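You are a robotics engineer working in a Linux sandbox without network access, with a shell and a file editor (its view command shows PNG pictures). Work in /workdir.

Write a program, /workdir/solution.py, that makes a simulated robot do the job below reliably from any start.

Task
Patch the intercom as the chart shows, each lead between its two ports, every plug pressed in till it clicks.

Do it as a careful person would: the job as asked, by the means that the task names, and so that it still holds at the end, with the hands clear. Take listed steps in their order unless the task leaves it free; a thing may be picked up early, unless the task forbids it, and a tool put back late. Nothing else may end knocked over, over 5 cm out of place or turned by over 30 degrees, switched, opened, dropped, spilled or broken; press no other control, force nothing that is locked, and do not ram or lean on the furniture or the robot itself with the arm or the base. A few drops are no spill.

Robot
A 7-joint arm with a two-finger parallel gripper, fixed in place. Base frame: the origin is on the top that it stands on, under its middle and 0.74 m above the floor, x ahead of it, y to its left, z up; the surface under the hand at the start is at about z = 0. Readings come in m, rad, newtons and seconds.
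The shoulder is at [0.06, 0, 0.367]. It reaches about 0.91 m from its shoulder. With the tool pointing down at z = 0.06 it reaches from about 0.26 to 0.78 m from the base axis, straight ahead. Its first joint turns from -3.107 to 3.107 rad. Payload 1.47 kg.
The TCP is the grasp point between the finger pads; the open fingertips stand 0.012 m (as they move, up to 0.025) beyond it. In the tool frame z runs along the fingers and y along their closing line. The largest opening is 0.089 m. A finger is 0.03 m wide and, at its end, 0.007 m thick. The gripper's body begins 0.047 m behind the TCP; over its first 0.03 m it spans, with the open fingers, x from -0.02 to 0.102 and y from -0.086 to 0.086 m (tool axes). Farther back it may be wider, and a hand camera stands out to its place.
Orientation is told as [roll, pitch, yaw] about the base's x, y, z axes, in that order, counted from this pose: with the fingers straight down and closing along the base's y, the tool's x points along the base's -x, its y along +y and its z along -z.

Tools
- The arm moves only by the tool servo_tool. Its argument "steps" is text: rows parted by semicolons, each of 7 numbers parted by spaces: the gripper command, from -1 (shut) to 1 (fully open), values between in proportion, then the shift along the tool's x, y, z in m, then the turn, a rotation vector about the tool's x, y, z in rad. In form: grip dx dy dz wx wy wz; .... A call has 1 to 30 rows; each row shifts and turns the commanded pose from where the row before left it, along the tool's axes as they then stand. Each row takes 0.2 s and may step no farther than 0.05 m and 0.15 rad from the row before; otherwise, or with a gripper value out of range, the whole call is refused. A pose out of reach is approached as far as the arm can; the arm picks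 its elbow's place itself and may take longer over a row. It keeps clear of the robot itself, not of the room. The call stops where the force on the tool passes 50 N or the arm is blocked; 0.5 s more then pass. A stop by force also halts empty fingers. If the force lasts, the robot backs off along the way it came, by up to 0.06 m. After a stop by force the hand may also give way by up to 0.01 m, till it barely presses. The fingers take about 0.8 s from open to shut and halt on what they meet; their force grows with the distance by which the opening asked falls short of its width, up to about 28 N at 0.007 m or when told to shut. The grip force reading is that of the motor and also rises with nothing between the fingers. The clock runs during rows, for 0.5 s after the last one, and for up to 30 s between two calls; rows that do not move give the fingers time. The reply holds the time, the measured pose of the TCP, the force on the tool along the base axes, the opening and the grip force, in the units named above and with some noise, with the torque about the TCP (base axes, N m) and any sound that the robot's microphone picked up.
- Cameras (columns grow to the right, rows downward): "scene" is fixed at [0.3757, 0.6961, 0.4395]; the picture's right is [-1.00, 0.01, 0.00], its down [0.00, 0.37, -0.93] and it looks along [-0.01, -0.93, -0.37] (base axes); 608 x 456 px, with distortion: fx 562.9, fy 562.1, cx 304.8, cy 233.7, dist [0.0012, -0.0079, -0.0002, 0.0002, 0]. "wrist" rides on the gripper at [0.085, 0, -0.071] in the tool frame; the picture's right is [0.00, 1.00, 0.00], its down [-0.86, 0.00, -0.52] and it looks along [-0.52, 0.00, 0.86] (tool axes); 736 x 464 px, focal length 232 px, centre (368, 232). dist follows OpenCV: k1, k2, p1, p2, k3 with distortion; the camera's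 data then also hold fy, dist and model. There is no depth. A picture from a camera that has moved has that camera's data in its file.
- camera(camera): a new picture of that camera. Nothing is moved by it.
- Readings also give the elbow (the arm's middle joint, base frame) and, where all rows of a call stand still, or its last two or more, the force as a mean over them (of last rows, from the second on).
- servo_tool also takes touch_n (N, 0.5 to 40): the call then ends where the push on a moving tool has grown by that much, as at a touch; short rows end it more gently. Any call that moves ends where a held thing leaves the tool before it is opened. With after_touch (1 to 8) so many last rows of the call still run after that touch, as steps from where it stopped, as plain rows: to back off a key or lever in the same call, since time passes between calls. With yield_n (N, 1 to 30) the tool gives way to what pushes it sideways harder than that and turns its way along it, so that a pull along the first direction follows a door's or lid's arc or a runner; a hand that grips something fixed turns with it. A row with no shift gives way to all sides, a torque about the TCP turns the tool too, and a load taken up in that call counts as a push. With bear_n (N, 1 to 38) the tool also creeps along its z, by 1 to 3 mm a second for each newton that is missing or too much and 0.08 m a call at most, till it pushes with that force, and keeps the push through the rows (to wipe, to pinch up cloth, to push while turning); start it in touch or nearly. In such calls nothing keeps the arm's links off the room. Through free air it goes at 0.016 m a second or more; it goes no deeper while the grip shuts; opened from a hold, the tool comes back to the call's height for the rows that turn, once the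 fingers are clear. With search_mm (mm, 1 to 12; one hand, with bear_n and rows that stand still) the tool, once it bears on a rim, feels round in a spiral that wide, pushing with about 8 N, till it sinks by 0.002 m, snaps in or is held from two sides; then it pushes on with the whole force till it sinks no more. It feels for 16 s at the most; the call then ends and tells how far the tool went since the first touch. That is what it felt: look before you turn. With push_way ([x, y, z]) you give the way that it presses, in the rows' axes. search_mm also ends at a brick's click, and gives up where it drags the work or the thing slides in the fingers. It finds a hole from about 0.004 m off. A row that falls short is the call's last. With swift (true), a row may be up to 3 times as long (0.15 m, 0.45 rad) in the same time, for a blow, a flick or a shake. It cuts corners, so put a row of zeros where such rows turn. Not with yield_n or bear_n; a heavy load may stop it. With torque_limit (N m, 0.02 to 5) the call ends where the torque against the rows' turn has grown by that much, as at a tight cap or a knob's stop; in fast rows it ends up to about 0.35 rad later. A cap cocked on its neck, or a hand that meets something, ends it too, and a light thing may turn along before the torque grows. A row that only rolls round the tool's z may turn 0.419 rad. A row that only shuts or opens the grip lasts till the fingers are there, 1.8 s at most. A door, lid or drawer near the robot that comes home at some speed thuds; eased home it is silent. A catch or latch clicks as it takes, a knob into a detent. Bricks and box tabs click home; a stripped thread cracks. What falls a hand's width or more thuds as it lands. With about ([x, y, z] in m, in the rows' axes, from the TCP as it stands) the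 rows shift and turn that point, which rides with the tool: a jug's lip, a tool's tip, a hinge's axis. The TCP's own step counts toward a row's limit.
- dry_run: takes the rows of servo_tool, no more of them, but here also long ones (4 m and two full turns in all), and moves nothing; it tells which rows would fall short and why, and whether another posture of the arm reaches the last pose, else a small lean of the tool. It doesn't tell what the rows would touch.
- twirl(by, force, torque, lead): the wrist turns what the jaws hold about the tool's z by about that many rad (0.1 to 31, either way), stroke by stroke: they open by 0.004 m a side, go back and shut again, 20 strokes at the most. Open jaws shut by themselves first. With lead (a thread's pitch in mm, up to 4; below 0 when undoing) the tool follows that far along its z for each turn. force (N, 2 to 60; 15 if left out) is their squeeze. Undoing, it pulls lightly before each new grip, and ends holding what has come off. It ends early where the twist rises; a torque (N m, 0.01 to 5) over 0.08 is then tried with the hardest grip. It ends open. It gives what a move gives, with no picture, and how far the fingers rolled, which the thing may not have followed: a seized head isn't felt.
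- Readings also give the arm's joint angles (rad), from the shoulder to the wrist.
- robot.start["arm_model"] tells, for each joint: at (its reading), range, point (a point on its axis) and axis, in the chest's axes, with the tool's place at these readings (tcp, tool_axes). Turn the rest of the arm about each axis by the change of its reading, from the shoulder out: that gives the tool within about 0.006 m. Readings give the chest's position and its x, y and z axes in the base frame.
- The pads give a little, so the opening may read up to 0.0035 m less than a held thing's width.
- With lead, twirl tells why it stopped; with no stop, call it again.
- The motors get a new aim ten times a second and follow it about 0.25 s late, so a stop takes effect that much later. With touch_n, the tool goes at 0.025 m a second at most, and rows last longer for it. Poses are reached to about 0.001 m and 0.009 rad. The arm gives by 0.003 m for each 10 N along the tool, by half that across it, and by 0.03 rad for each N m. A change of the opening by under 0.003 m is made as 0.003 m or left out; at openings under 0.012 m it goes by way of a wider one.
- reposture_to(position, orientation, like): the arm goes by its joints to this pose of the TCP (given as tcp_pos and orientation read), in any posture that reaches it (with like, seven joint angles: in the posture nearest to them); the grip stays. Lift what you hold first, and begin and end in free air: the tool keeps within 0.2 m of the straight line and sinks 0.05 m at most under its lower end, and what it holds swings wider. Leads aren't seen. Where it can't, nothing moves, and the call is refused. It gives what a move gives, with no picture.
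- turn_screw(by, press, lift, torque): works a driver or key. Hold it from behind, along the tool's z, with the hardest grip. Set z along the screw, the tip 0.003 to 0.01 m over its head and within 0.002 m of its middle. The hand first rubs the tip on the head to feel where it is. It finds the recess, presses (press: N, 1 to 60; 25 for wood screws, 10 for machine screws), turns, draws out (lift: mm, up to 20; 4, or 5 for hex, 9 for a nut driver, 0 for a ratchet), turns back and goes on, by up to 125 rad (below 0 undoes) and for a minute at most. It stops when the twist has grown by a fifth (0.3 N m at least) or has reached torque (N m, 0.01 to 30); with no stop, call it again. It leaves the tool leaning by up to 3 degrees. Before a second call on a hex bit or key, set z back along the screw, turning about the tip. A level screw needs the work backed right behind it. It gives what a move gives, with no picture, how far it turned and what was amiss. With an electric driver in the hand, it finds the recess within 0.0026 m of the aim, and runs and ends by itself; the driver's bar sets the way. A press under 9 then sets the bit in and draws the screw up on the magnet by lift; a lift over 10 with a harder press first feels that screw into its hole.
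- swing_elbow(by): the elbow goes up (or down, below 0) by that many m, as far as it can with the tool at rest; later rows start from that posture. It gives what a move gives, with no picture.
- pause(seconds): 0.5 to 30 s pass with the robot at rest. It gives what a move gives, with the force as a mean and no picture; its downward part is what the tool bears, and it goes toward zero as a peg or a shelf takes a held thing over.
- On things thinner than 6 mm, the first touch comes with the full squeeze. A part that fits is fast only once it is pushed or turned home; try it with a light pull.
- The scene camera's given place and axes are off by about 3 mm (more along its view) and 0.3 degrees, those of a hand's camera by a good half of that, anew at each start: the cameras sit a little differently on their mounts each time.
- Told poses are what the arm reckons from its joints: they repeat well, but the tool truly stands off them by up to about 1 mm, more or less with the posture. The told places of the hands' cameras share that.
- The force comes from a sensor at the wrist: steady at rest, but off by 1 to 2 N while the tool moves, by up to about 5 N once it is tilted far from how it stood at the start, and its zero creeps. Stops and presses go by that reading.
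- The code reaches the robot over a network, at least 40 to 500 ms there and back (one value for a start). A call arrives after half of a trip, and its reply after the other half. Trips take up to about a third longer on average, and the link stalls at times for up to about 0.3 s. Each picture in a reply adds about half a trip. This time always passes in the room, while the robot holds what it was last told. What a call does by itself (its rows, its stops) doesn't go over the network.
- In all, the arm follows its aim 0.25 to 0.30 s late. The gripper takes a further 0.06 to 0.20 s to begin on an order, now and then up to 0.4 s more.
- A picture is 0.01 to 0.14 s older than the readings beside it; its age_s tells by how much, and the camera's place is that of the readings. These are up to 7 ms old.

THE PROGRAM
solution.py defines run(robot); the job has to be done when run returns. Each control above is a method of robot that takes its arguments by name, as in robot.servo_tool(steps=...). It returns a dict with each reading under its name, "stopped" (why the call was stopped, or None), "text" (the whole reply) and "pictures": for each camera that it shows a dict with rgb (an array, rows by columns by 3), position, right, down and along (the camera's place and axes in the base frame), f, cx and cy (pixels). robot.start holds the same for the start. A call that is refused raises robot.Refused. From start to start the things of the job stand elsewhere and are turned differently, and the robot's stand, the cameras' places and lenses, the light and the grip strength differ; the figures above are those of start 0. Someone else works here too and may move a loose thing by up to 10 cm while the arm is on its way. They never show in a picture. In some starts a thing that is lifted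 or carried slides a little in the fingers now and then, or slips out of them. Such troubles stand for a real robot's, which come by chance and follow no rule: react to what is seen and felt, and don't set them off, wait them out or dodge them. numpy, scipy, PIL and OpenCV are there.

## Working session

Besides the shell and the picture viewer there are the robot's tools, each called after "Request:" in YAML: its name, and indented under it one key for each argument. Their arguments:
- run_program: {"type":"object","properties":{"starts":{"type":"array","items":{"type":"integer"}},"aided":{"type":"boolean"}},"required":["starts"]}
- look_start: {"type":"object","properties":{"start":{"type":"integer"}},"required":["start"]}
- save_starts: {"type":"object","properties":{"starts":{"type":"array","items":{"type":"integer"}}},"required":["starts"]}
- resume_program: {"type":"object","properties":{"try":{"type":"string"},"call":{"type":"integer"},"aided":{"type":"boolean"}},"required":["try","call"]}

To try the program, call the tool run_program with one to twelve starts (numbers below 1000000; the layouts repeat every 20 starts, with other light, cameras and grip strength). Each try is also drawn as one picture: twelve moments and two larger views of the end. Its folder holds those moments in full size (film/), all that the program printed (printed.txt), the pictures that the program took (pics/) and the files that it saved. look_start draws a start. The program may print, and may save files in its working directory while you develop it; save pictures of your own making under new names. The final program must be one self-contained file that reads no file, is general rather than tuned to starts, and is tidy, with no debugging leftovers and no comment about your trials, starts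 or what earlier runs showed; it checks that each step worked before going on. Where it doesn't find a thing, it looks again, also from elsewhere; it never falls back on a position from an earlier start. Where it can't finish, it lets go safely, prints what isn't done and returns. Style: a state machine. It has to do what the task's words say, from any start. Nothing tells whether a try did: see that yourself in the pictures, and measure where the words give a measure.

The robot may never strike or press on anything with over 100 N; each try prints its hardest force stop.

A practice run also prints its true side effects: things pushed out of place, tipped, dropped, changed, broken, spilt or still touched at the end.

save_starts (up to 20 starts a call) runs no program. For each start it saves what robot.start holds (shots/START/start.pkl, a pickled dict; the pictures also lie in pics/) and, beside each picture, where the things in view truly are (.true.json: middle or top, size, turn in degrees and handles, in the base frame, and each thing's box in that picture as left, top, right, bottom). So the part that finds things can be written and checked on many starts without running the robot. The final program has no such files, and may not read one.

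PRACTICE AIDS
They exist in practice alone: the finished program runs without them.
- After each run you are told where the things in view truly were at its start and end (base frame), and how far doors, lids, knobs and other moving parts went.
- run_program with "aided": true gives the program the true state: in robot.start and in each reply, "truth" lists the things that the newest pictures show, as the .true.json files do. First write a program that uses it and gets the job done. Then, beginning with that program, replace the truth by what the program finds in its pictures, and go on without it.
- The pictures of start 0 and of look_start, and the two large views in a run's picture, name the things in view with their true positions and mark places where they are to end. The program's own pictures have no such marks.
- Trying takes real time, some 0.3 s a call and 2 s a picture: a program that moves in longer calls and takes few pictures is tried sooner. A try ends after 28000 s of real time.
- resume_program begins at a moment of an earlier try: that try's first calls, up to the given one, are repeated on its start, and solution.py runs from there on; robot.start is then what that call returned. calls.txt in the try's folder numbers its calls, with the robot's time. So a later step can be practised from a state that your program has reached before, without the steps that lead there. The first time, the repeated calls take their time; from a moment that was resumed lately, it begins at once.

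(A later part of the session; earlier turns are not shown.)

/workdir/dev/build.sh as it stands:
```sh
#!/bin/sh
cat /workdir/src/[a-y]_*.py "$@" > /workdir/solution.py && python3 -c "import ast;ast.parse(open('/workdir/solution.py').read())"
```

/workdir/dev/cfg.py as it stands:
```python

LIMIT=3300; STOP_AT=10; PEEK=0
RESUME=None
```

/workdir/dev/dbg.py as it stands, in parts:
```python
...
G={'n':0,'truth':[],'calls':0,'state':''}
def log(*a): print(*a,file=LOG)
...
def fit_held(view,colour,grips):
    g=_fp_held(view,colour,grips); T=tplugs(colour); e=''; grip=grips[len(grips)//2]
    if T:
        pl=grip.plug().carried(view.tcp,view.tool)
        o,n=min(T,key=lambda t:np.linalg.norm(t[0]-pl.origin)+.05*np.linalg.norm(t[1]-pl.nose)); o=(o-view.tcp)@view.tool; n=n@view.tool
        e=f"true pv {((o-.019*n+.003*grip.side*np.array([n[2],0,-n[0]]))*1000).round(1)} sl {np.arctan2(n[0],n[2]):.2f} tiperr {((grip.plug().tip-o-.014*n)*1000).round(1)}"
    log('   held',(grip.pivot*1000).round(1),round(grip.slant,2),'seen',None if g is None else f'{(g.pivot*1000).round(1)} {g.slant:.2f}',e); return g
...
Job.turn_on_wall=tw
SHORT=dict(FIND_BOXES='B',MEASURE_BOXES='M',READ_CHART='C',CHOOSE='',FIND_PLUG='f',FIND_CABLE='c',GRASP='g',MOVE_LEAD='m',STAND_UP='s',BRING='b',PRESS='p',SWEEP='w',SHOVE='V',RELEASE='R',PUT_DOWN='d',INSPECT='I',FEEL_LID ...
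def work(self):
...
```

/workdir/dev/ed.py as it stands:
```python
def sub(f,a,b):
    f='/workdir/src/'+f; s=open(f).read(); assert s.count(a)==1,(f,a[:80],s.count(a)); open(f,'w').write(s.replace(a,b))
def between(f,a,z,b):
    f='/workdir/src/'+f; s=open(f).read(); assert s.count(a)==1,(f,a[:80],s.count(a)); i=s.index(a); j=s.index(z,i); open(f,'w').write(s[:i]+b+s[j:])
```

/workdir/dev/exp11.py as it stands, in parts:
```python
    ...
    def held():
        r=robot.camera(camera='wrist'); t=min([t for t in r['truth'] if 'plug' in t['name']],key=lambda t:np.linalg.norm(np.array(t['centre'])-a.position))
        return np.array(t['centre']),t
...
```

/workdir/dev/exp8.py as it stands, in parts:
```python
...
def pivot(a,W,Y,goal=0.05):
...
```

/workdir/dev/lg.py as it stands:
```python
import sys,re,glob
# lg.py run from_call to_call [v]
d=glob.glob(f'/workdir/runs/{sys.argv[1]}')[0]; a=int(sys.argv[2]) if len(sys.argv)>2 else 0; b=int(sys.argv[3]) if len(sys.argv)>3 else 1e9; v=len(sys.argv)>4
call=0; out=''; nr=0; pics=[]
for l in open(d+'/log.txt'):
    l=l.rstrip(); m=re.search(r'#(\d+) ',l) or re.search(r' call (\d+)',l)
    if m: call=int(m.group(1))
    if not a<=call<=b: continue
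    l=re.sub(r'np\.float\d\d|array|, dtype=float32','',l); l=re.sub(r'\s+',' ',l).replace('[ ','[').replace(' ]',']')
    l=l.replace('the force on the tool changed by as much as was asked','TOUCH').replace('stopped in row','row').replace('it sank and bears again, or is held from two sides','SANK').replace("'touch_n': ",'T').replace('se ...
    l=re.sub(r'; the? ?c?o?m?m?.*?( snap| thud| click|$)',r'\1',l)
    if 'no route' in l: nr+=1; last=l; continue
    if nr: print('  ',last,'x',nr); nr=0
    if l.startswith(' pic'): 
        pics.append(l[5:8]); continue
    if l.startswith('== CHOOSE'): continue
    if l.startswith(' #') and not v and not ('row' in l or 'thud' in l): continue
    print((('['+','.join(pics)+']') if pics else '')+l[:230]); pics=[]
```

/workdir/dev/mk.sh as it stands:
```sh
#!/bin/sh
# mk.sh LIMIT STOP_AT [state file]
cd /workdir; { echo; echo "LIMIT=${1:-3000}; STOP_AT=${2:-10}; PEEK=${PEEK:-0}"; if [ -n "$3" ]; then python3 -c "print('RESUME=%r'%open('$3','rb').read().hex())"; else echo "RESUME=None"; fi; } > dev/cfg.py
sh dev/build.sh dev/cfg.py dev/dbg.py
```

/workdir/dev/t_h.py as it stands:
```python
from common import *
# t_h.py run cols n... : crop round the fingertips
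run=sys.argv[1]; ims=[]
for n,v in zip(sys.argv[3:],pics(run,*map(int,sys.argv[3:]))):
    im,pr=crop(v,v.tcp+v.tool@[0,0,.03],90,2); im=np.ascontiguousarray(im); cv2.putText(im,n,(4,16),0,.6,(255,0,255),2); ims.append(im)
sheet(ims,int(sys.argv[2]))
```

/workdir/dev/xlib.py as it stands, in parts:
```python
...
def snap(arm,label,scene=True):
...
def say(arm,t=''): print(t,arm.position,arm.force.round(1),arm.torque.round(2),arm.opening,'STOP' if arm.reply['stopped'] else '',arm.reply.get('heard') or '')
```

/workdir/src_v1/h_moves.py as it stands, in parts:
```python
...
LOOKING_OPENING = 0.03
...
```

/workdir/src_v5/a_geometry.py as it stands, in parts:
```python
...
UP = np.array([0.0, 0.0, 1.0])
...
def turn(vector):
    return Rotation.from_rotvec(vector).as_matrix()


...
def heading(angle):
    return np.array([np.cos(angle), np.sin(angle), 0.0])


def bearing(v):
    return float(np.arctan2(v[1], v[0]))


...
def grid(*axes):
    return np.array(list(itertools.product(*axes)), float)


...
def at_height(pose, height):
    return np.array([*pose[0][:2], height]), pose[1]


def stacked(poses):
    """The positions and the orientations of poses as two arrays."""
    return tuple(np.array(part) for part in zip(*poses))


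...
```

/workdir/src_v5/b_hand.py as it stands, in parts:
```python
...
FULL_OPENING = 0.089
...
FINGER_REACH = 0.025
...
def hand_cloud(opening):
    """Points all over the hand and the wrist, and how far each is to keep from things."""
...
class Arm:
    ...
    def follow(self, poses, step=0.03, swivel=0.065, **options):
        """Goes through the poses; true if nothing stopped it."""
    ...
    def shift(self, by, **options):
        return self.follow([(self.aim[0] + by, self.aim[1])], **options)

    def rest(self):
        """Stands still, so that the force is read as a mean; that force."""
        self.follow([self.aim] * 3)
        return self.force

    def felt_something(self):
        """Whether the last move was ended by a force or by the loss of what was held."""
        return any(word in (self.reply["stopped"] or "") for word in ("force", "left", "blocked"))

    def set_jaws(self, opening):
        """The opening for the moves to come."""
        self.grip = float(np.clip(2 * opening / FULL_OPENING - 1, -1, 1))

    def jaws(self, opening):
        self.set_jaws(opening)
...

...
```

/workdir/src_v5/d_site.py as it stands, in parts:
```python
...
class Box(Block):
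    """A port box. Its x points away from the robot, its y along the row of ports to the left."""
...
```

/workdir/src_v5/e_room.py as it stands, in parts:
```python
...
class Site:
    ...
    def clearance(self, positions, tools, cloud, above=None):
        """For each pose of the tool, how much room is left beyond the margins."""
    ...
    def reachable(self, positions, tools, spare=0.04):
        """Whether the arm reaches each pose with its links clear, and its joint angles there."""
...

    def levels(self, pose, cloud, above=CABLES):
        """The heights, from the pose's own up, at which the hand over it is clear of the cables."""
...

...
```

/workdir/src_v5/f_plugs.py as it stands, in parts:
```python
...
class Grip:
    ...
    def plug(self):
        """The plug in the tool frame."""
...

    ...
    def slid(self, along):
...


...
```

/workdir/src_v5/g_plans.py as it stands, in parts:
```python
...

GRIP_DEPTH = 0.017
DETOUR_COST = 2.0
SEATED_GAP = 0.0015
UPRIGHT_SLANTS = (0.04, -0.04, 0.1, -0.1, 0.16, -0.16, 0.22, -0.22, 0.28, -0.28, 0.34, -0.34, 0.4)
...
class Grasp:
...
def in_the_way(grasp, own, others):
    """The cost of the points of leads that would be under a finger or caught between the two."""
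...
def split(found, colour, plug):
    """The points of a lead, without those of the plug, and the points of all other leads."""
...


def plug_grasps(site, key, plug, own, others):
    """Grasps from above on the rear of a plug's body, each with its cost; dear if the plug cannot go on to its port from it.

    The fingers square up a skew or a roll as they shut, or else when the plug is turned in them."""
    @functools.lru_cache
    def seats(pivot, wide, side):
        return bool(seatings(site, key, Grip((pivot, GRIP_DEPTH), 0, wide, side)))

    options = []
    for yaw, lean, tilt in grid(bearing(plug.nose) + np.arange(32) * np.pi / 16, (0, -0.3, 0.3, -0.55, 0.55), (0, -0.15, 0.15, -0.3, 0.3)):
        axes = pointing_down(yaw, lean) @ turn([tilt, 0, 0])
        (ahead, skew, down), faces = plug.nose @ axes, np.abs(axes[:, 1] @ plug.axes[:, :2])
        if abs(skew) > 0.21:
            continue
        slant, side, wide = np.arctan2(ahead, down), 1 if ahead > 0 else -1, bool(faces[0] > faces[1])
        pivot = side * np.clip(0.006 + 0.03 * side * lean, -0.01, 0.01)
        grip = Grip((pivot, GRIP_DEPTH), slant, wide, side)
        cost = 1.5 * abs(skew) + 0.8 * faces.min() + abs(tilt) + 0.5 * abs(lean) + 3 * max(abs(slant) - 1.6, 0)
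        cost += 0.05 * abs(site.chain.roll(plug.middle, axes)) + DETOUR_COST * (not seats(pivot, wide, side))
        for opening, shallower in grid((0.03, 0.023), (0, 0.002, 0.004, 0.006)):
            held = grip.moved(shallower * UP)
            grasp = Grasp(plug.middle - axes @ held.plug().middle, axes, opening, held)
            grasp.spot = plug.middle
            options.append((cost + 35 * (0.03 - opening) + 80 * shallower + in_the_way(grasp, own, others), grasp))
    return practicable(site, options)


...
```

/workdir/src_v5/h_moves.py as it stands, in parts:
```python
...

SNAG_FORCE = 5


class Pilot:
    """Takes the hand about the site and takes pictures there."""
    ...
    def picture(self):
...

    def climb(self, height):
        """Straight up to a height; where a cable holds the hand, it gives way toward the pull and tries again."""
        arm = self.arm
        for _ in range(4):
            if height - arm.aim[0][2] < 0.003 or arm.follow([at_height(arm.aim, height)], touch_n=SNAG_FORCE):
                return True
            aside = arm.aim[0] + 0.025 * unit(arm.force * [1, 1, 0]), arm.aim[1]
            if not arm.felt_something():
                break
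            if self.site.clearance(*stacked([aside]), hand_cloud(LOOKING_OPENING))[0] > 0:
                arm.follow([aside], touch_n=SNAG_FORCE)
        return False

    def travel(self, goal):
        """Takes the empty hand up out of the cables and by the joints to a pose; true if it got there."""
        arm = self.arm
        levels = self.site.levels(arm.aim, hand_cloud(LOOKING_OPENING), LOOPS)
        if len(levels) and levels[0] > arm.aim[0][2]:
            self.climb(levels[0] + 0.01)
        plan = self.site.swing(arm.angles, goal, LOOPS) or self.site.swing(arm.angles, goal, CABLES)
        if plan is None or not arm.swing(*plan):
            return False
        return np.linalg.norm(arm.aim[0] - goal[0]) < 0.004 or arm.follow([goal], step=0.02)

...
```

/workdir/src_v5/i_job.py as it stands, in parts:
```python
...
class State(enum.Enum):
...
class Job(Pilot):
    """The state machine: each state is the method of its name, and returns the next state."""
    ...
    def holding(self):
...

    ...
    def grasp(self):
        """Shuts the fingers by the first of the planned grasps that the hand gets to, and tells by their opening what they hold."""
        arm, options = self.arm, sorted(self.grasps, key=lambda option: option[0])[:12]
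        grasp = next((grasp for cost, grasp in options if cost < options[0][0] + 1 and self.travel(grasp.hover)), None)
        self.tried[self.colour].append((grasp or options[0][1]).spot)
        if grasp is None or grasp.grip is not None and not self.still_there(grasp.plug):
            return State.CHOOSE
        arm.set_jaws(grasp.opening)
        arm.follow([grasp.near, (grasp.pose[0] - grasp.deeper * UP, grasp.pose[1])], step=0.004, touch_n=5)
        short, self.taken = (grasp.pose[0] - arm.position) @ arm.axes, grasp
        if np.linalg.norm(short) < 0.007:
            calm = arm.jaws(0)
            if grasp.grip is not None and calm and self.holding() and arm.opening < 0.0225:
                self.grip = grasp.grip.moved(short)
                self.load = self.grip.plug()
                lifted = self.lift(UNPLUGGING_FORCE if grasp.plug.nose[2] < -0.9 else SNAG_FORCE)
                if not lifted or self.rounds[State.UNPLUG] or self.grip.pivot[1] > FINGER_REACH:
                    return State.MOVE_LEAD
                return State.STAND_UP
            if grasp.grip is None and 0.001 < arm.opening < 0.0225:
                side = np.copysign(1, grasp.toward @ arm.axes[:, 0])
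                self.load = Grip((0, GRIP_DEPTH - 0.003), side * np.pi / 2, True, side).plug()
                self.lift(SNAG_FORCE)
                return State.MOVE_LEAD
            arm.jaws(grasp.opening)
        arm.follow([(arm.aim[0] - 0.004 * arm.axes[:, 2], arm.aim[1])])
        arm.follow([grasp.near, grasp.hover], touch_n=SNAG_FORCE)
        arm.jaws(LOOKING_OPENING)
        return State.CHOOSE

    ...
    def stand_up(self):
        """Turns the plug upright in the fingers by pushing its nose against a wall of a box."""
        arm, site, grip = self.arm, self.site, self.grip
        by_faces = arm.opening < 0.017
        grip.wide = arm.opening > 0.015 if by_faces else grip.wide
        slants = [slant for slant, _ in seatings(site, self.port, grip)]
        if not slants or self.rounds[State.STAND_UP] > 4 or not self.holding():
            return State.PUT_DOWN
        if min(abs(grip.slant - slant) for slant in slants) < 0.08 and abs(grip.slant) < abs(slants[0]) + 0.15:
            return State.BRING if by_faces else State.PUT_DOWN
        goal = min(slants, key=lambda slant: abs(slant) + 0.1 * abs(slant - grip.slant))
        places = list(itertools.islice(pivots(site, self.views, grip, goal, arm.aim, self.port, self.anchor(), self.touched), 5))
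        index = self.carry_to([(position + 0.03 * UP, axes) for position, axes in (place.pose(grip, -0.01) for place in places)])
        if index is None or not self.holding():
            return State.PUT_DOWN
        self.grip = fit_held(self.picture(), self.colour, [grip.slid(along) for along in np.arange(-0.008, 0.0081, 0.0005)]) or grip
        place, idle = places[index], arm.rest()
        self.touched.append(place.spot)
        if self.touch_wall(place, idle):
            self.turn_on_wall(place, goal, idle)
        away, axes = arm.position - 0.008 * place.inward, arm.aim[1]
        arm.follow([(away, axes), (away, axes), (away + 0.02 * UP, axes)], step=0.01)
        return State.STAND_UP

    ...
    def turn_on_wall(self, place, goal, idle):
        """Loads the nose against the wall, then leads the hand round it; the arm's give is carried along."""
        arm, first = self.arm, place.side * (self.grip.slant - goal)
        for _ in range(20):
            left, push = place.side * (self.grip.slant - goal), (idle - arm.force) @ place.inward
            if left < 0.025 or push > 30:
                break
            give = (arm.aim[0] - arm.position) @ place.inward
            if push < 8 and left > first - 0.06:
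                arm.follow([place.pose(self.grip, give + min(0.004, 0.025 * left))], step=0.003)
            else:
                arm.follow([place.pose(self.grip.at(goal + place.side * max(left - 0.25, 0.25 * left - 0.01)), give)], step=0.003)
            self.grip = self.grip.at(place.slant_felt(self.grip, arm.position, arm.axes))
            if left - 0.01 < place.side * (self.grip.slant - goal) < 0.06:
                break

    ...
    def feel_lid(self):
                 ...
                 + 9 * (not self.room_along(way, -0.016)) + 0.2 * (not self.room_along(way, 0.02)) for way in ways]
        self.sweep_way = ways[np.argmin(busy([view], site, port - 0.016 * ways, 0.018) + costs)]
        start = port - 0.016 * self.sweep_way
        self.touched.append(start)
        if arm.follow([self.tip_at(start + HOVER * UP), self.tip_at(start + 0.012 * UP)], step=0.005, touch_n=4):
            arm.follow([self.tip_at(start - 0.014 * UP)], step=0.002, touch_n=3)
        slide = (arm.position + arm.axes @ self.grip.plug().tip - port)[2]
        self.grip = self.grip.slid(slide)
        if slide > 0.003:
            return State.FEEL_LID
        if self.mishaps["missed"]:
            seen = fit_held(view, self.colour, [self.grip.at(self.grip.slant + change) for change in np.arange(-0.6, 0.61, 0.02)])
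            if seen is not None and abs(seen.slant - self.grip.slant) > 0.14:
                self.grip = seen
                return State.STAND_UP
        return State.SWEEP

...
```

```bash
cd /workdir/dev; python3 lg.py 025_start1 48 60 v | cut -c1-130; echo; python3 lg.py 025_start1 455 545 | cut -c1-200; echo; python3 lg.py 025_start9 140 175 | cut -c1-200; echo; python3 lg.py 025_start17 455 472 v | cut -c1-150
```

```text
 #48 t103 n3 [0.175 0.358 0.087] F [-0.1 0. 0.4] w 0.016 J 0.1 -0.1 -1.8
 #49 t105 n6 {T4} [0.174 0.358 0.059] F [-0.1 0.1 0.5] w 0.016 J 0.1 -0.1 -1.8
 #50 t108 n11 {T2.5} [0.181 0.359 0.059] F [-1.7 0.7 0.6] w 0.016 J 0.1 -0.1 -1.8 row 6: TOUCH
 #51 t109 n3 [0.181 0.359 0.059] F [-1.9 0.8 0.8] w 0.016 J 0.1 -0.1 -1.8
 wall [0.206 0.358 0.02] grip [3.8 25.8] -1.03 goal -0.04
 #52 t110 n2 [0.182 0.36 0.058] F [-6.7 1.5 1.7] w 0.016 J 0.1 -0.1 -1.8
 #53 t112 n2 [0.183 0.359 0.059] F [-12. 2.1 1.6] w 0.016 J 0.1 -0.1 -1.8
 #54 t114 n5 [0.187 0.356 0.07] F [-14.4 -2.6 4.8] w 0.016 J 0.1 -0.1 -1.8
 #55 t115 n3 [0.196 0.358 0.074] F [-6.3 -0.7 1.8] w 0.016 J 0.1 -0.1 -1.8
 #56 t116 n3 [0.205 0.357 0.078] F [-4.6 -0.4 0.5] w 0.016 J 0.1 -0.1 -1.9
 #57 t117 n1 [0.207 0.357 0.078] F [-4.5 -0.5 1.3] w 0.016 J 0.1 -0.1 -1.9
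 turned -0.05
 #58 t119 n5 [0.199 0.357 0.098] F [-0.2 0.3 0.1] w 0.016 J 0.1 -0.1 -1.9
== STAND_UP blue (0, 4) call 58 t 119 real 183
== BRING blue (0, 4) call 58 t 119 real 183
 #59 t130 n11 {T5} [0.257 0.151 0.128] F [-0.2 0.2 0.1] w 0.016 J -0.1 0.0 -2.5
 #60 t132 n1 {T5} [0.257 0.151 0.118] F [0.1 0.2 0.4] w 0.016 J -0.1 0.0 -2.5
== FEEL_LID blue (0, 4) call 60 t 132 real 205

== FIND_PLUG red (0, 2) call 455 t 1024 real 1933
[055,056,057] plug [0.154 0.491 0.008] nose [-0.87 0.5 -0.] x.up 1.0 err [-1.9 13.1 -0.5] 73deg
 grasps 64 [(0.09, 1.57, [6.0, 17.0], 0.03, False), (0.12, -1.57, [-6.0, 17.0], 0.03, False)]
== GRASP red (0, 2) call 463 t 1039 real 1951
[058] shift [-0.6 0.4]
== STAND_UP red (0, 2) call 470 t 1055 real 1966
[059] held [5.2 17.] 1.57 seen [6.7 17.] 1.57 true pv [12.6 -8.2 16.2] sl 0.44 tiperr [21.2 -22.2 -8.2]
 #478 t1081 n11 {T2.5} [0.176 0.328 0.044] F [-1. 0.5 0.5] w 0.0139 J -0.0 0.7 0.4 row 8: TOUCH
 wall [0.206 0.328 0.02] grip [5.4 17.6] 1.57 goal 0.04
 turned 1.55
== STAND_UP red (0, 2) call 489 t 1096 real 2049
[060] held [5.4 17.6] 1.55 seen [5.9 17.6] 1.55 true pv [13. -7.8 16.4] sl 0.45 tiperr [20.7 -22.5 -7.4]
 #495 t1114 n11 {T2.5} [0.176 0.282 0.044] F [-1.1 0.7 0.4] w 0.0139 J -0.1 0.8 0.3 row 7: TOUCH
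 wall [0.205 0.282 0.02] grip [5.3 17.9] 1.55 goal 0.04
 turned 1.54
== STAND_UP red (0, 2) call 506 t 1128 real 2125
[061] held [5.3 17.9] 1.54 seen [5.8 17.9] 1.54 true pv [12.5 8.2 15.9] sl 0.42 tiperr [21.5 22.1 -6.6]
 #512 t1149 n11 {T2.5} [0.176 0.374 0.044] F [-0.8 0.3 0.6] w 0.0139 J -0.1 0.8 0.5 row 8: TOUCH
 wall [0.206 0.373 0.02] grip [5.7 17.9] 1.54 goal 0.04
 turned 1.49
== STAND_UP red (0, 2) call 524 t 1165 real 2208
[062] held [5.7 17.9] 1.49 seen [4.7 17.9] 1.49 true pv [12.5 -7.6 16.8] sl 0.35 tiperr [22.6 -23. -5.1]
 #531 t1187 n11 {T2.5} [0.283 0.414 0.044] F [0.2 1.3 0.5] w 0.0139 J 0.1 1.4 1.3 row 8: TOUCH
 wall [0.283 0.386 0.02] grip [3.4 18.3] 1.49 goal 0.04
 turned 0.04
== STAND_UP red (0, 2) call 544 t 1205 real 2290
== PUT_DOWN red (0, 2) call 544 t 1205 real 2290

[023,024] plug [0.255 0.181 0.007] nose [-1. -0.01 0.] x.up 0.0 err [0. 0.8 0.] 0deg
 plug [0.251 0.233 0.007] nose [-1. 0.05 0.] x.up 0.0 err [-0.3 0.7 0.] 0deg
 grasps 61 [(0.3, -1.02, [10.0, 17.0], 0.03, True), (0.34, -1.27, [3.0, 19.0], 0.03, True)]
 grasps 58 [(0.52, -1.02, [10.0, 17.0], 0.03, True), (0.55, -1.02, [10.0, 17.0], 0.023, True)]
== GRASP red (1, 0) call 144 t 264 real 447
[025] shift [-0.6 0.5]
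== STAND_UP red (1, 0) call 150 t 280 real 460
[026] held [10.4 16.2] -1.02 seen [16.8 12.3] -1.02 true pv [11.2 0.3 18.] sl -1.08 tiperr [0.4 -0.4 -0.1]
 #158 t300 n11 {T2.5} [0.34 0.052 0.07] F [-0.6 0.2 -0.5] w 0.016 J -0.0 0.0 -1.4 row 5: TOUCH
== STAND_UP red (1, 0) call 162 t 305 real 503
== PUT_DOWN red (1, 0) call 162 t 305 real 504
 #165 t322 n3 {T3} [0.491 0.136 0.031] F [-0.4 0. 0.4] w 0.016 J -0.2 -2.1 -0.5 row 3: TOUCH
== FIND_PLUG red (1, 0) call 168 t 328 real 539
[027,028,029] plug [0.496 0.128 0.009] nose [0.88 -0.48 0.] x.up 0.92 err [-0.2 -0.9 -0.7] 0deg
 grasps 65 [(0.36, 1.57, [6.0, 17.0], 0.03, False), (0.39, 1.57, [6.0, 17.0], 0.03, False)]

 #455 repost t842 n1 [0.216 0.038 0.203] F [-0.7 1. -0.7] w 0.03 J 0.0 -0.0 1.1
 #456 repost t843 n1 [0.194 0.09 0.2] F [-0.4 0.9 -1.4] w 0.03 J 0.0 -0.2 1.8
 #457 repost t845 n1 [0.157 0.147 0.202] F [0.4 1. -1.4] w 0.03 J -0.0 -0.5 2.5
[076] #459 repost t847 n1 [0.21 0.139 0.201] F [-0.3 0.9 -1.1] w 0.03 J 0.0 -0.1 1.6
 #460 repost t849 n1 [0.335 0.084 0.212] F [-0.4 0.4 -0.2] w 0.03 J -0.0 0.3 0.6
[077] cable 51 [(4.31, (0.171)), (4.61, (0.171))]
== GRASP green (0, 3) call 461 t 849 real 1558
 #462 repost t855 n1 [0.211 0.002 0.205] F [-1.2 1. -0.6] w 0.03 J -0.0 -0.0 -0.1
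 #463 t856 n2 [0.21 0.003 0.184] F [-1. 0.9 -0.7] w 0.03 J -0.0 -0.0 -0.0
 #464 t860 n17 {T5} [0.193 -0.001 0.124] F [-1.1 1.1 -0.4] w 0.024 J -0.0 -0.1 -0.0
 #465 t861 n1 [0.193 -0.001 0.124] F [-1.3 1.5 -0.4] w 0.0036 J -0.0 -0.1 -0.0
 #466 t862 n1 [0.193 0. 0.128] F [-1.5 1.5 -0.9] w 0.0036 J -0.0 -0.1 -0.0
 #467 t864 n3 {T5} [0.193 0. 0.142] F [-1. 1.2 -0.8] w 0.0036 J -0.0 -0.1 -0.0
== MOVE_LEAD green (0, 3) call 467 t 864 real 1574
 #468 t872 n26 {T5} [0.305 -0.03 0.245] F [-0.1 0.6 -0.7] w 0.0036 J 0.1 0.2 1.0 pop
 #469 t874 n6 {T5} [0.332 -0.042 0.242] F [0. 0.7 -0.9] w 0.0036 J 0.3 0.2 1.4
 #470 t880 n5 {T5} [0.332 -0.042 0.105] F [0.7 0.6 -0.2] w 0.0036 J 0.3 0.1 1.5
 #471 t882 n6 {T3} [0.332 -0.043 0.083] F [0.2 0.6 0.3] w 0.0036 J 0.3 -0.1 1.6
 #472 t883 n1 [0.332 -0.043 0.083] F [1.6 -0.6 1.2] w 0.0216 J 0.3 -0.1 1.6
```

```bash
cd /workdir/dev; python3 lg.py 025_start1 478 489 v | cut -c1-110;  python3 lg.py 025_start1 531 544 v | cut -c1-110; cat > s_h.py <<'E'
import re,glob,sys,numpy as np
for d in sorted(glob.glob('/workdir/runs/'+sys.argv[1]+'*')):
    L=open(d+'/log.txt').read().split('== STAND_UP')[1:]
    for T in L:
        T=T.split('\n==')[0]
        m=re.search(r'held \[(.*?)\] (\S+) seen (None|\[(.*?)\] \S+) true pv \[(.*?)\] sl (\S+)',T)
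        if not m: continue
        f=lambda s:np.array(s.split(),float)
        p=f(m[1]); sl=float(m[2]); n=np.array([np.sin(sl),np.cos(sl)]); t=f(m[5])[::2]; ok=abs(float(m[6])-sl)<.3
        w=re.search(r'wall .* grip \[(.*?)\] (\S+) goal (\S+)',T); tu=re.search(r'turned (\S+)',T); n_calls=T.count('#')
        print(f"sl{sl:5.2f} seen {((f(m[4])-p)@n if m[4] else np.nan):5.1f} true {((t-p)@n if ok else np.nan):5.1f} wall {((f(w[1])-p)@n if w else np.nan):5.1f} {'%5s>%5s'%(w[3],tu[1]) if w else ''} c{n_calls}",end=' | ')
    print()
E
python3 s_h.py 025 | tr '|' '\n' | paste - - | column -t -s$'\t'
```

```text
 #478 t1081 n11 {T2.5} [0.176 0.328 0.044] F [-1. 0.5 0.5] w 0.0139 J -0.0 0.7 0.4 row 8: TOUCH
 #479 t1082 n3 [0.176 0.328 0.044] F [-0.7 0.6 0.5] w 0.0139 J -0.0 0.7 0.4
 #480 t1083 n1 [0.177 0.327 0.044] F [-3.1 0.6 0.7] w 0.0139 J -0.0 0.7 0.4
 #481 t1085 n3 [0.177 0.327 0.044] F [-3. 0.7 0.8] w 0.0139 J -0.0 0.7 0.4
 wall [0.206 0.328 0.02] grip [5.4 17.6] 1.57 goal 0.04
 #482 t1086 n2 [0.177 0.328 0.044] F [-8.5 -0.3 2.6] w 0.0139 J -0.0 0.7 0.4
 #483 t1088 n4 [0.177 0.327 0.053] F [-11.6 1.1 -2.3] w 0.0139 J -0.0 0.7 0.4
 #484 t1089 n2 [0.177 0.327 0.053] F [-15.3 0.8 0.6] w 0.0139 J -0.0 0.7 0.4
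 #485 t1090 n2 [0.178 0.326 0.053] F [-20.1 1.5 -0.3] w 0.0139 J -0.0 0.7 0.4
 #486 t1091 n1 [0.178 0.326 0.053] F [-24.3 0.6 3.] w 0.0139 J -0.0 0.7 0.4
 #487 t1092 n1 [0.178 0.326 0.053] F [-28.1 1.3 3.6] w 0.0139 J -0.0 0.7 0.4
 #488 t1094 n1 [0.178 0.326 0.053] F [-30.9 1.5 4.2] w 0.0139 J -0.0 0.7 0.4
 turned 1.55
 #489 t1096 n6 [0.171 0.326 0.074] F [-0.3 0.8 0.5] w 0.0139 J -0.0 0.7 0.5
== STAND_UP red (0, 2) call 489 t 1096 real 2049
 #531 t1187 n11 {T2.5} [0.283 0.414 0.044] F [0.2 1.3 0.5] w 0.0139 J 0.1 1.4 1.3 row 8: TOUCH
 #532 t1189 n3 [0.283 0.414 0.044] F [0.4 1.3 0.7] w 0.0139 J 0.1 1.4 1.3
 #533 t1190 n1 [0.283 0.414 0.044] F [0.6 3. -0.2] w 0.0139 J 0.1 1.5 1.3
 #534 t1191 n3 [0.283 0.414 0.044] F [0.2 3.2 0.2] w 0.0139 J 0.1 1.5 1.3
 wall [0.283 0.386 0.02] grip [3.4 18.3] 1.49 goal 0.04
 #535 t1193 n2 [0.283 0.414 0.045] F [-0.1 8.5 0.6] w 0.0139 J 0.1 1.5 1.2
 #536 t1194 n2 [0.283 0.414 0.046] F [1.5 12.6 -2.2] w 0.0139 J 0.1 1.5 1.2
 #537 t1196 n4 [0.282 0.414 0.057] F [0.5 16.6 -3.6] w 0.0139 J 0.1 1.5 1.2
 #538 t1197 n1 [0.282 0.413 0.058] F [-0.2 19.4 -3.6] w 0.0139 J 0.1 1.5 1.2
 #539 t1198 n1 [0.283 0.411 0.062] F [0.8 19.7 3.6] w 0.0139 J 0.1 1.5 1.2
 #540 t1199 n3 [0.285 0.397 0.065] F [1.3 4.4 9.1] w 0.0139 J 0.1 1.4 1.3
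 #541 t1201 n4 [0.283 0.396 0.069] F [0.2 0.9 0.4] w 0.0139 J -0.4 0.7 2.0
 #542 t1202 n2 [0.284 0.395 0.07] F [0.3 0.8 0.8] w 0.0139 J -0.5 0.6 2.2
 #543 t1203 n1 [0.284 0.394 0.071] F [0.1 1.1 0.9] w 0.0139 J -0.5 0.6 2.2
 turned 0.04
 #544 t1205 n4 [0.284 0.401 0.09] F [0. 0.9 0.7] w 0.0139 J -0.5 0.5 2.3
== STAND_UP red (0, 2) call 544 t 1205 real 2290
== PUT_DOWN red (0, 2) call 544 t 1205 real 2290bash: column: command not found
```

```bash
cd /workdir/dev; python3 s_h.py 025 | tr '|' '\n' | paste - - -; python3 t_h.py 025_start1 3 59 62 13 14 17 27
```

```text
sl-1.02 seen   2.0 true   0.9 wall   nan  c9 	 sl-1.02 seen   3.5 true  -1.2 wall   4.6 -0.04>-0.05 c13 	 sl-1.10 seen   nan true   nan wall   0.8  -0.1>-0.91 c16 
 sl-0.91 seen   nan true   nan wall  -0.2  -0.1>-0.14 c16 	 sl 1.07 seen   3.5 true   2.2 wall   2.0  0.04> 0.06 c17 	 sl-1.02 seen   1.4 true   0.5 wall   0.7 -0.04>-0.06 c19 
 sl-1.03 seen   nan true   1.6 wall  -2.1 -0.04>-0.09 c21 	 sl-1.57 seen   0.0 true   0.2 wall  -1.4 -0.04>-0.06 c22 	 sl 1.57 seen   1.5 true   nan wall   0.2  0.04> 1.55 c18 
 sl 1.55 seen   0.5 true   nan wall  -0.1  0.04> 1.54 c16 	 sl 1.54 seen   0.5 true   nan wall   0.4  0.04> 1.49 c17 	 sl 1.49 seen  -1.0 true   nan wall  -2.3  0.04> 0.04 c19 
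 sl 1.05 seen   0.4 true   nan wall  -0.2  0.04> 0.07 c19 	 sl-1.57 seen  -2.0 true   0.8 wall  -2.2 -0.04>-0.08 c22 	 sl 1.59 seen   1.0 true   nan wall  -1.9  0.04> 0.08 c23 
 	sl-1.02 seen  -5.5 true  -0.2 wall  -2.7   0.4> 0.37 c20 	 sl 1.51 seen   4.9 true   0.2 wall   nan  c10 
 sl 1.51 seen   0.0 true  -4.4 wall  -6.4  0.04> 0.06 c18 	 sl-1.02 seen   nan true   0.6 wall  -1.2   0.4> 0.38 c20 	 sl-1.03 seen   nan true  -0.5 wall  -1.8 -0.04>-0.06 c17 
 sl-0.54 seen   nan true   0.1 wall  -0.4 -0.04>-0.07 c15 	 sl 1.56 seen   1.5 true   1.4 wall   1.4  0.34> 0.36 c16 	 sl 0.71 seen   0.0 true  -0.1 wall  -0.7  0.04> 0.06 c15 
 sl-1.57 seen  -2.0 true  -0.1 wall  -1.3  -0.1>-0.13 c20 	 sl 1.58 seen   2.5 true   nan wall   1.5  0.04>  0.1 c21 	 sl-1.02 seen  -2.5 true   0.2 wall  -1.6 -0.04>-0.06 c17 
 sl-1.47 seen   1.0 true   nan wall   0.2 -0.34>-0.36 c20 	 sl-1.57 seen  -1.5 true   0.1 wall  -1.2   0.1> 0.05 c21 	 sl 0.05 seen   4.0 true   4.1 wall   4.1  0.16> 0.14 c14 
 sl 1.26 seen  -8.0 true  -0.2 wall   nan  c10 	 	sl-1.02 seen   0.0 true   0.4 wall  -1.0  -0.1>-0.11 c16 
 sl-1.15 seen  -2.5 true   1.1 wall  -1.7 -0.04>-0.05 c17 	 sl-1.02 seen  -1.1 true   0.9 wall  -1.2 -0.04>-0.04 c17 	 sl-1.27 seen  -1.0 true   nan wall  -0.5 -0.04>-0.07 c19 
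 sl-1.57 seen  -1.0 true   0.3 wall  -1.1  -0.1>-0.12 c22 	 sl 0.40 seen   8.0 true   nan wall   8.9  0.04>  0.1 c14 	 sl 1.57 seen   3.0 true   0.4 wall   nan  c10 
 sl 1.57 seen   0.0 true  -2.5 wall  -3.5  0.04> 0.06 c18 	 sl 1.54 seen   2.0 true   nan wall  -0.4  0.04> 0.07 c21 	 sl 1.58 seen   3.0 true   nan wall   0.7  0.04> 0.09 c22 
 sl-0.46 seen  -5.0 true   nan wall  -4.7  -0.1>-0.09 c14 	 	sl-1.02 seen   nan true   0.6 wall  -1.4   0.4> 0.37 c18 
 sl 0.89 seen  -0.5 true   nan wall  -1.0  0.04> 0.05 c17 	 sl-1.02 seen  -7.5 true   0.3 wall   nan  c11 	 sl 1.57 seen   0.5 true   nan wall   0.4  0.04> 0.05 c20 
 sl-1.27 seen  -1.5 true   nan wall  -0.9 -0.28>-0.28 c19 	 sl-1.57 seen  -1.5 true  -0.2 wall  -1.0  0.34> 0.31 c23 	 sl 1.26 seen   1.5 true  -0.1 wall  -1.0  0.04> 0.06 c18 
 sl-1.02 seen  -1.4 true  -0.5 wall  -1.3  -0.1>-0.12 c18 	 sl 1.40 seen   1.0 true   nan wall   1.0  0.04> 0.09 c21 	 sl-1.57 seen  -0.5 true  -0.3 wall  -0.6  -0.1> -0.1 c21 
 sl 1.36 seen   1.9 true   0.1 wall  -0.8  0.04> 0.06 c21 	 	
```

View /workdir/dev/v.png

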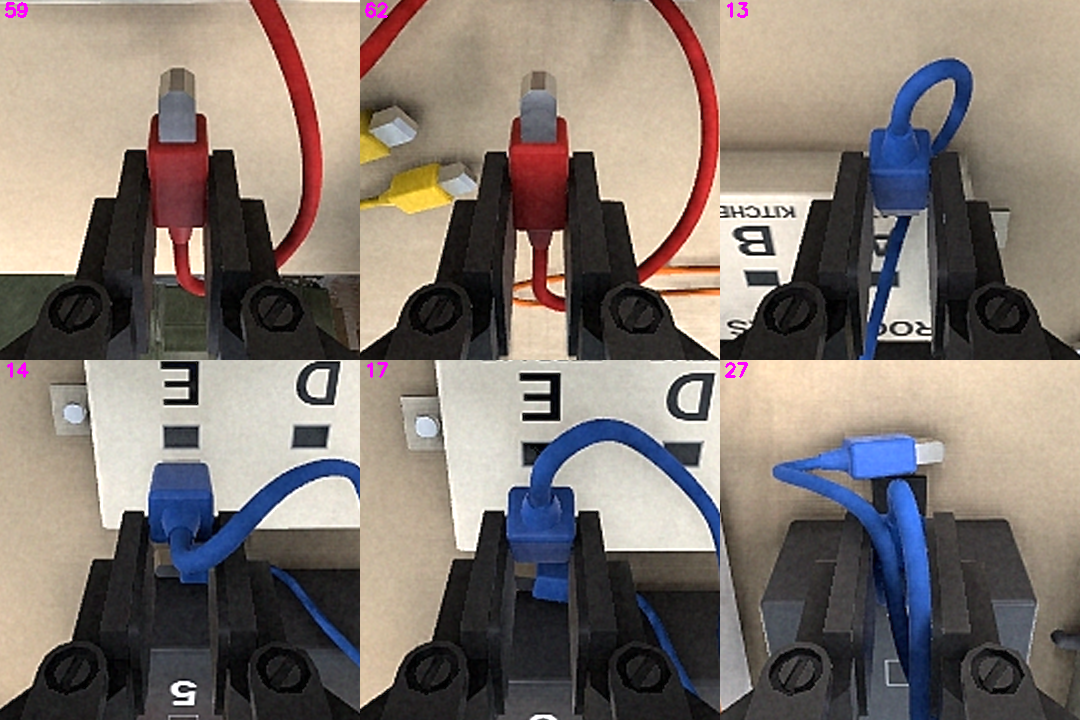

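```bash
cd /workdir/dev; cat > e1.py <<'E'
from ed import *
sub('h_moves.py',"SNAG_FORCE = 5\n","SNAG_FORCE = 5\nTUG_FORCE = 3\nTAUT_HEIGHT = 0.225\n")
between('h_moves.py',"    def climb(self, height):","    def travel(",'''    def has_room(self, pose, opening, height):
        """Whether the empty hand fits at a pose and from there straight up to a height."""
        poses = stacked(at_height(pose, level) for level in np.linspace(pose[0][2], max(height, pose[0][2]), 4))
        return self.site.clearance(*poses, hand_cloud(opening)).min() > 0 and self.site.reachable(*poses, -0.05)[0].all()

    def spread(self, height):
        """Sets the jaws as wide as there is room for on the way up to a height; cables then slide off the pads' ledges."""
        arm = self.arm
        arm.set_jaws(next((opening for opening in (FULL_OPENING, 0.07, 0.05) if self.has_room(arm.aim, opening, height)), LOOKING_OPENING))

    def shrug(self, origin, side, size, height):
        """Slackens a cable that hangs on one side of the hand, dips that side and draws back from under it."""
        arm = self.arm
        for scale, slack in grid((size, 0.6 * size, 0), (0.03, 0.015)):
            low = at_height(arm.aim, arm.position[2] - slack)
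            pose = at_height(origin, low[0][2])[0] - 0.06 * scale * side, turn(0.45 * scale * np.cross(UP, side)) @ origin[1]
            if self.has_room(low, LOOKING_OPENING, 0) and self.has_room(pose, LOOKING_OPENING, height):
                arm.jaws(LOOKING_OPENING)
                arm.follow([low])
                arm.follow([pose], step=0.005, touch_n=TUG_FORCE)
                self.spread(height)
                arm.follow([arm.aim])
                return

    def climb(self, height):
        """Takes the empty hand up to a height, feeling for a cable that has caught on it and shrugging that off; true if it got there."""
        arm, shrugs = self.arm, 0
        origin, idle, idle_torque = arm.aim, arm.force, arm.torque
        for _ in range(24):
            before = arm.position[2]
            there = height - arm.aim[0][2] < 0.003 or arm.follow([at_height(arm.aim, height)], step=0.005, touch_n=TUG_FORCE)
            if not there and not arm.felt_something():
                break
            pulled = (idle - arm.force)[2] > 1.2 and (idle - arm.rest())[2] > 1.5
            if pulled or not there and arm.position[2] - before < 0.008:
                side = heading(bearing(np.cross(arm.torque - idle_torque, UP)) + 2.4 * max(shrugs - 2, 0))
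                self.shrug(origin, side, min(shrugs, 1), height)
                shrugs += 1
            elif there:
                return True
        return False

''')
sub('h_moves.py',"""            self.climb(levels[0] + 0.01)
        plan =""","""            self.climb(levels[0] + 0.01)
        if abs(arm.opening - LOOKING_OPENING) > 0.005 and self.site.boxes:
            arm.jaws(LOOKING_OPENING)
        plan =""")
sub('i_job.py',"""        arm = self.arm
        arm.jaws(max(arm.opening + 0.008, 0.022))
        self.climb(arm.aim[0][2] + 0.06)
        arm.jaws(LOOKING_OPENING)
""","""        \"\"\"Opens the fingers and rises till no cable can still hang on the hand unfelt.\"\"\"
        arm = self.arm
        arm.jaws(max(arm.opening + 0.008, 0.022))
        self.climb(arm.aim[0][2] + 0.035)
        self.spread(TAUT_HEIGHT)
        self.climb(TAUT_HEIGHT)
""")
sub('i_job.py',"""        if not slants or self.rounds[State.STAND_UP] > 4 or not self.holding():
            return State.PUT_DOWN
        if min(abs(grip.slant - slant) for slant in slants) < 0.08 and abs(grip.slant) < abs(slants[0]) + 0.15:
            return State.BRING if by_faces else State.PUT_DOWN
""","""        if not slants or not self.holding():
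            return State.PUT_DOWN
        if min(abs(grip.slant - slant) for slant in slants) < 0.08 and abs(grip.slant) < abs(slants[0]) + 0.15:
            return State.BRING if by_faces else State.PUT_DOWN
        if self.rounds[State.STAND_UP] > 4:
            return State.PUT_DOWN
""")
sub('i_job.py',"""        self.grip = fit_held(self.picture(), self.colour, [grip.slid(along) for along in np.arange(-0.008, 0.0081, 0.0005)]) or grip
""","")
sub('i_job.py',"""        arm, first = self.arm, place.side * (self.grip.slant - goal)
""","""        arm, first = self.arm, place.side * (self.grip.slant - goal)
        load = np.interp(abs((arm.axes @ self.grip.plug().nose) @ place.inward), (0.7, 0.9), (8, 15))
""")
sub('i_job.py',"if push < 8 and left > first - 0.06:","if push < load and left > first - 0.06:")
sub('i_job.py',"self.grip.pivot[1] > FINGER_REACH:","self.grip.pivot[1] > SHALLOWEST_GRIP:")
sub('g_plans.py',"GRIP_DEPTH = 0.017\n","GRIP_DEPTH = 0.017\nSHALLOWEST_GRIP, DEEPEST_GRIP = 0.0225, 0.007\n")
sub('g_plans.py',"""            options.append((cost + 35 * (0.03 - opening) + 80 * shallower + in_the_way(grasp, own, others), grasp))""",
"""            flimsy = 80 * shallower + DETOUR_COST * (held.pivot[1] > SHALLOWEST_GRIP and seats(pivot, wide, side))
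            options.append((cost + 35 * (0.03 - opening) + flimsy + in_the_way(grasp, own, others), grasp))""")
sub('i_job.py',"""        if slide > 0.003:
            return State.FEEL_LID
""","""        if slide > 0.003:
            return State.FEEL_LID
        if self.grip.pivot[1] < DEEPEST_GRIP:
            return State.PUT_DOWN
""")
E
python3 e1.py; cd ..; python3 - <<'E'
s=open('dev/dbg.py').read()
s=s.replace("SHORT=dict(","""_sh=Pilot.shrug
def sh(self,origin,side,size,height):
    log('   SHRUG',size,'side(tool)',(side@self.arm.axes).round(1),'T',(self.arm.torque@self.arm.axes).round(2)); G.setdefault('heard',[]).append('shrug')
    if G['heard'][-2:]!=['shrug']*2: self.picture()
    _sh(self,origin,side,size,height)
Pilot.shrug=sh
SHORT=dict(""")
open('dev/dbg.py','w').write(s)
E
cat > dev/x1.py <<'E'
def run(robot):
    d=pickle.loads(bytes.fromhex(RESUME)); j=Job(robot); s=d['site']; j.site.boxes=[Box(p,n) for p,n in zip(s[0],('room','exchange'))]; j.site.chart,j.site.seated=s[1:]
    arm=j.arm; arm.set_jaws(0.03); arm.shift(-0.012*UP); arm.rest(); say(arm,'start')
    _f=arm.follow
    def f(*a,**k): r=_f(*a,**k); say(arm,''); return r
    arm.follow=f; _s=j.shrug
    def s(o,side,size,h):
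        print('shrug',side@arm.axes,size); _s(o,side,1,h); snap(arm,'shrugged')
    j.shrug=s
    print(j.climb(0.225)); snap(arm,'end')
E
python3 -c "print('RESUME=%r'%open('runs/025_start4/state_0397.st','rb').read().hex())" > dev/cfg.py; sh dev/build.sh dev/cfg.py dev/xlib.py dev/x1.py
```

```text
(no output)
```

Request:
resume_program:
  try: "025_start4"
  call: 402

```text
start 4: the program ran to its end; ended at 914 s after 6 calls; force stops 0; side effects: none; picture: runs/030_start4/film.png
truly, at the start (base frame, m): red patch lead middle [0.437, 0.109, 0.003]; red plug middle [0.332, 0.159, 0.007], turned -105.0 degrees; red plug middle [0.321, 0.118, 0.007], turned -105.0 degrees; blue patch lead middle [0.438, -0.399, 0.003]; blue plug middle [0.32, -0.407, 0.007], turned -57.0 degrees; blue plug middle [0.343, -0.442, 0.007], turned -57.0 degrees; yellow patch lead middle [0.338, 0.049, 0.003]; yellow plug middle [0.223, 0.067, 0.007], turned -89.0 degrees; yellow plug middle [0.224, 0.025, 0.007], turned -89.0 degrees; green patch lead middle [0.267, -0.588, 0.003]; green plug middle [0.178, -0.513, 0.007], turned -119.0 degrees; green plug middle [0.157, -0.55, 0.007], turned -119.0 degrees; orange patch lead middle [0.487, 0.282, 0.003]; orange plug middle [0.37, 0.284, 0.007], turned -81.0 degrees; orange plug middle [0.377, 0.243, 0.007], turned -81.0 degrees; patch chart middle [0.602, -0.238, 0.133], turned -86.0 degrees
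truly, at the end (base frame, m): red patch lead middle [0.344, -0.186, 0.123]; red plug middle [0.25, -0.2, 0.042], turned -90.0 degrees; red plug middle [0.39, -0.1, 0.067], turned -90.0 degrees; blue patch lead middle [0.438, -0.399, 0.003]; blue plug middle [0.32, -0.407, 0.007], turned -57.0 degrees; blue plug middle [0.343, -0.442, 0.007], turned -57.0 degrees; yellow patch lead middle [0.306, -0.195, 0.068]; yellow plug middle [0.39, -0.201, 0.068], turned -90.0 degrees; yellow plug middle [0.25, -0.099, 0.043], turned 90.0 degrees; green patch lead middle [0.267, -0.588, 0.003]; green plug middle [0.178, -0.513, 0.007], turned -119.0 degrees; green plug middle [0.157, -0.55, 0.007], turned -119.0 degrees; orange patch lead middle [0.292, -0.266, 0.134]; orange plug middle [0.389, -0.301, 0.068], turned -90.0 degrees; orange plug middle [0.25, -0.151, 0.043], turned 90.0 degrees; patch chart middle [0.602, -0.238, 0.133], turned -86.0 degrees
start [ 0.359 -0.311  0.163] [-0.8 -1.   1.6] [ 0.14 -0.13  0.  ] 0.03  
 [ 0.359 -0.311  0.211] [-0.3 -1.   0.8] [ 0.16 -0.05  0.01] 0.03 STOP 
 [ 0.358 -0.311  0.225] [-0.6 -0.8  0.7] [ 0.12 -0.11  0.  ] 0.03  
True
```

```bash
cd /workdir; sh dev/mk.sh 3800 10
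```

```text
(no output)
```

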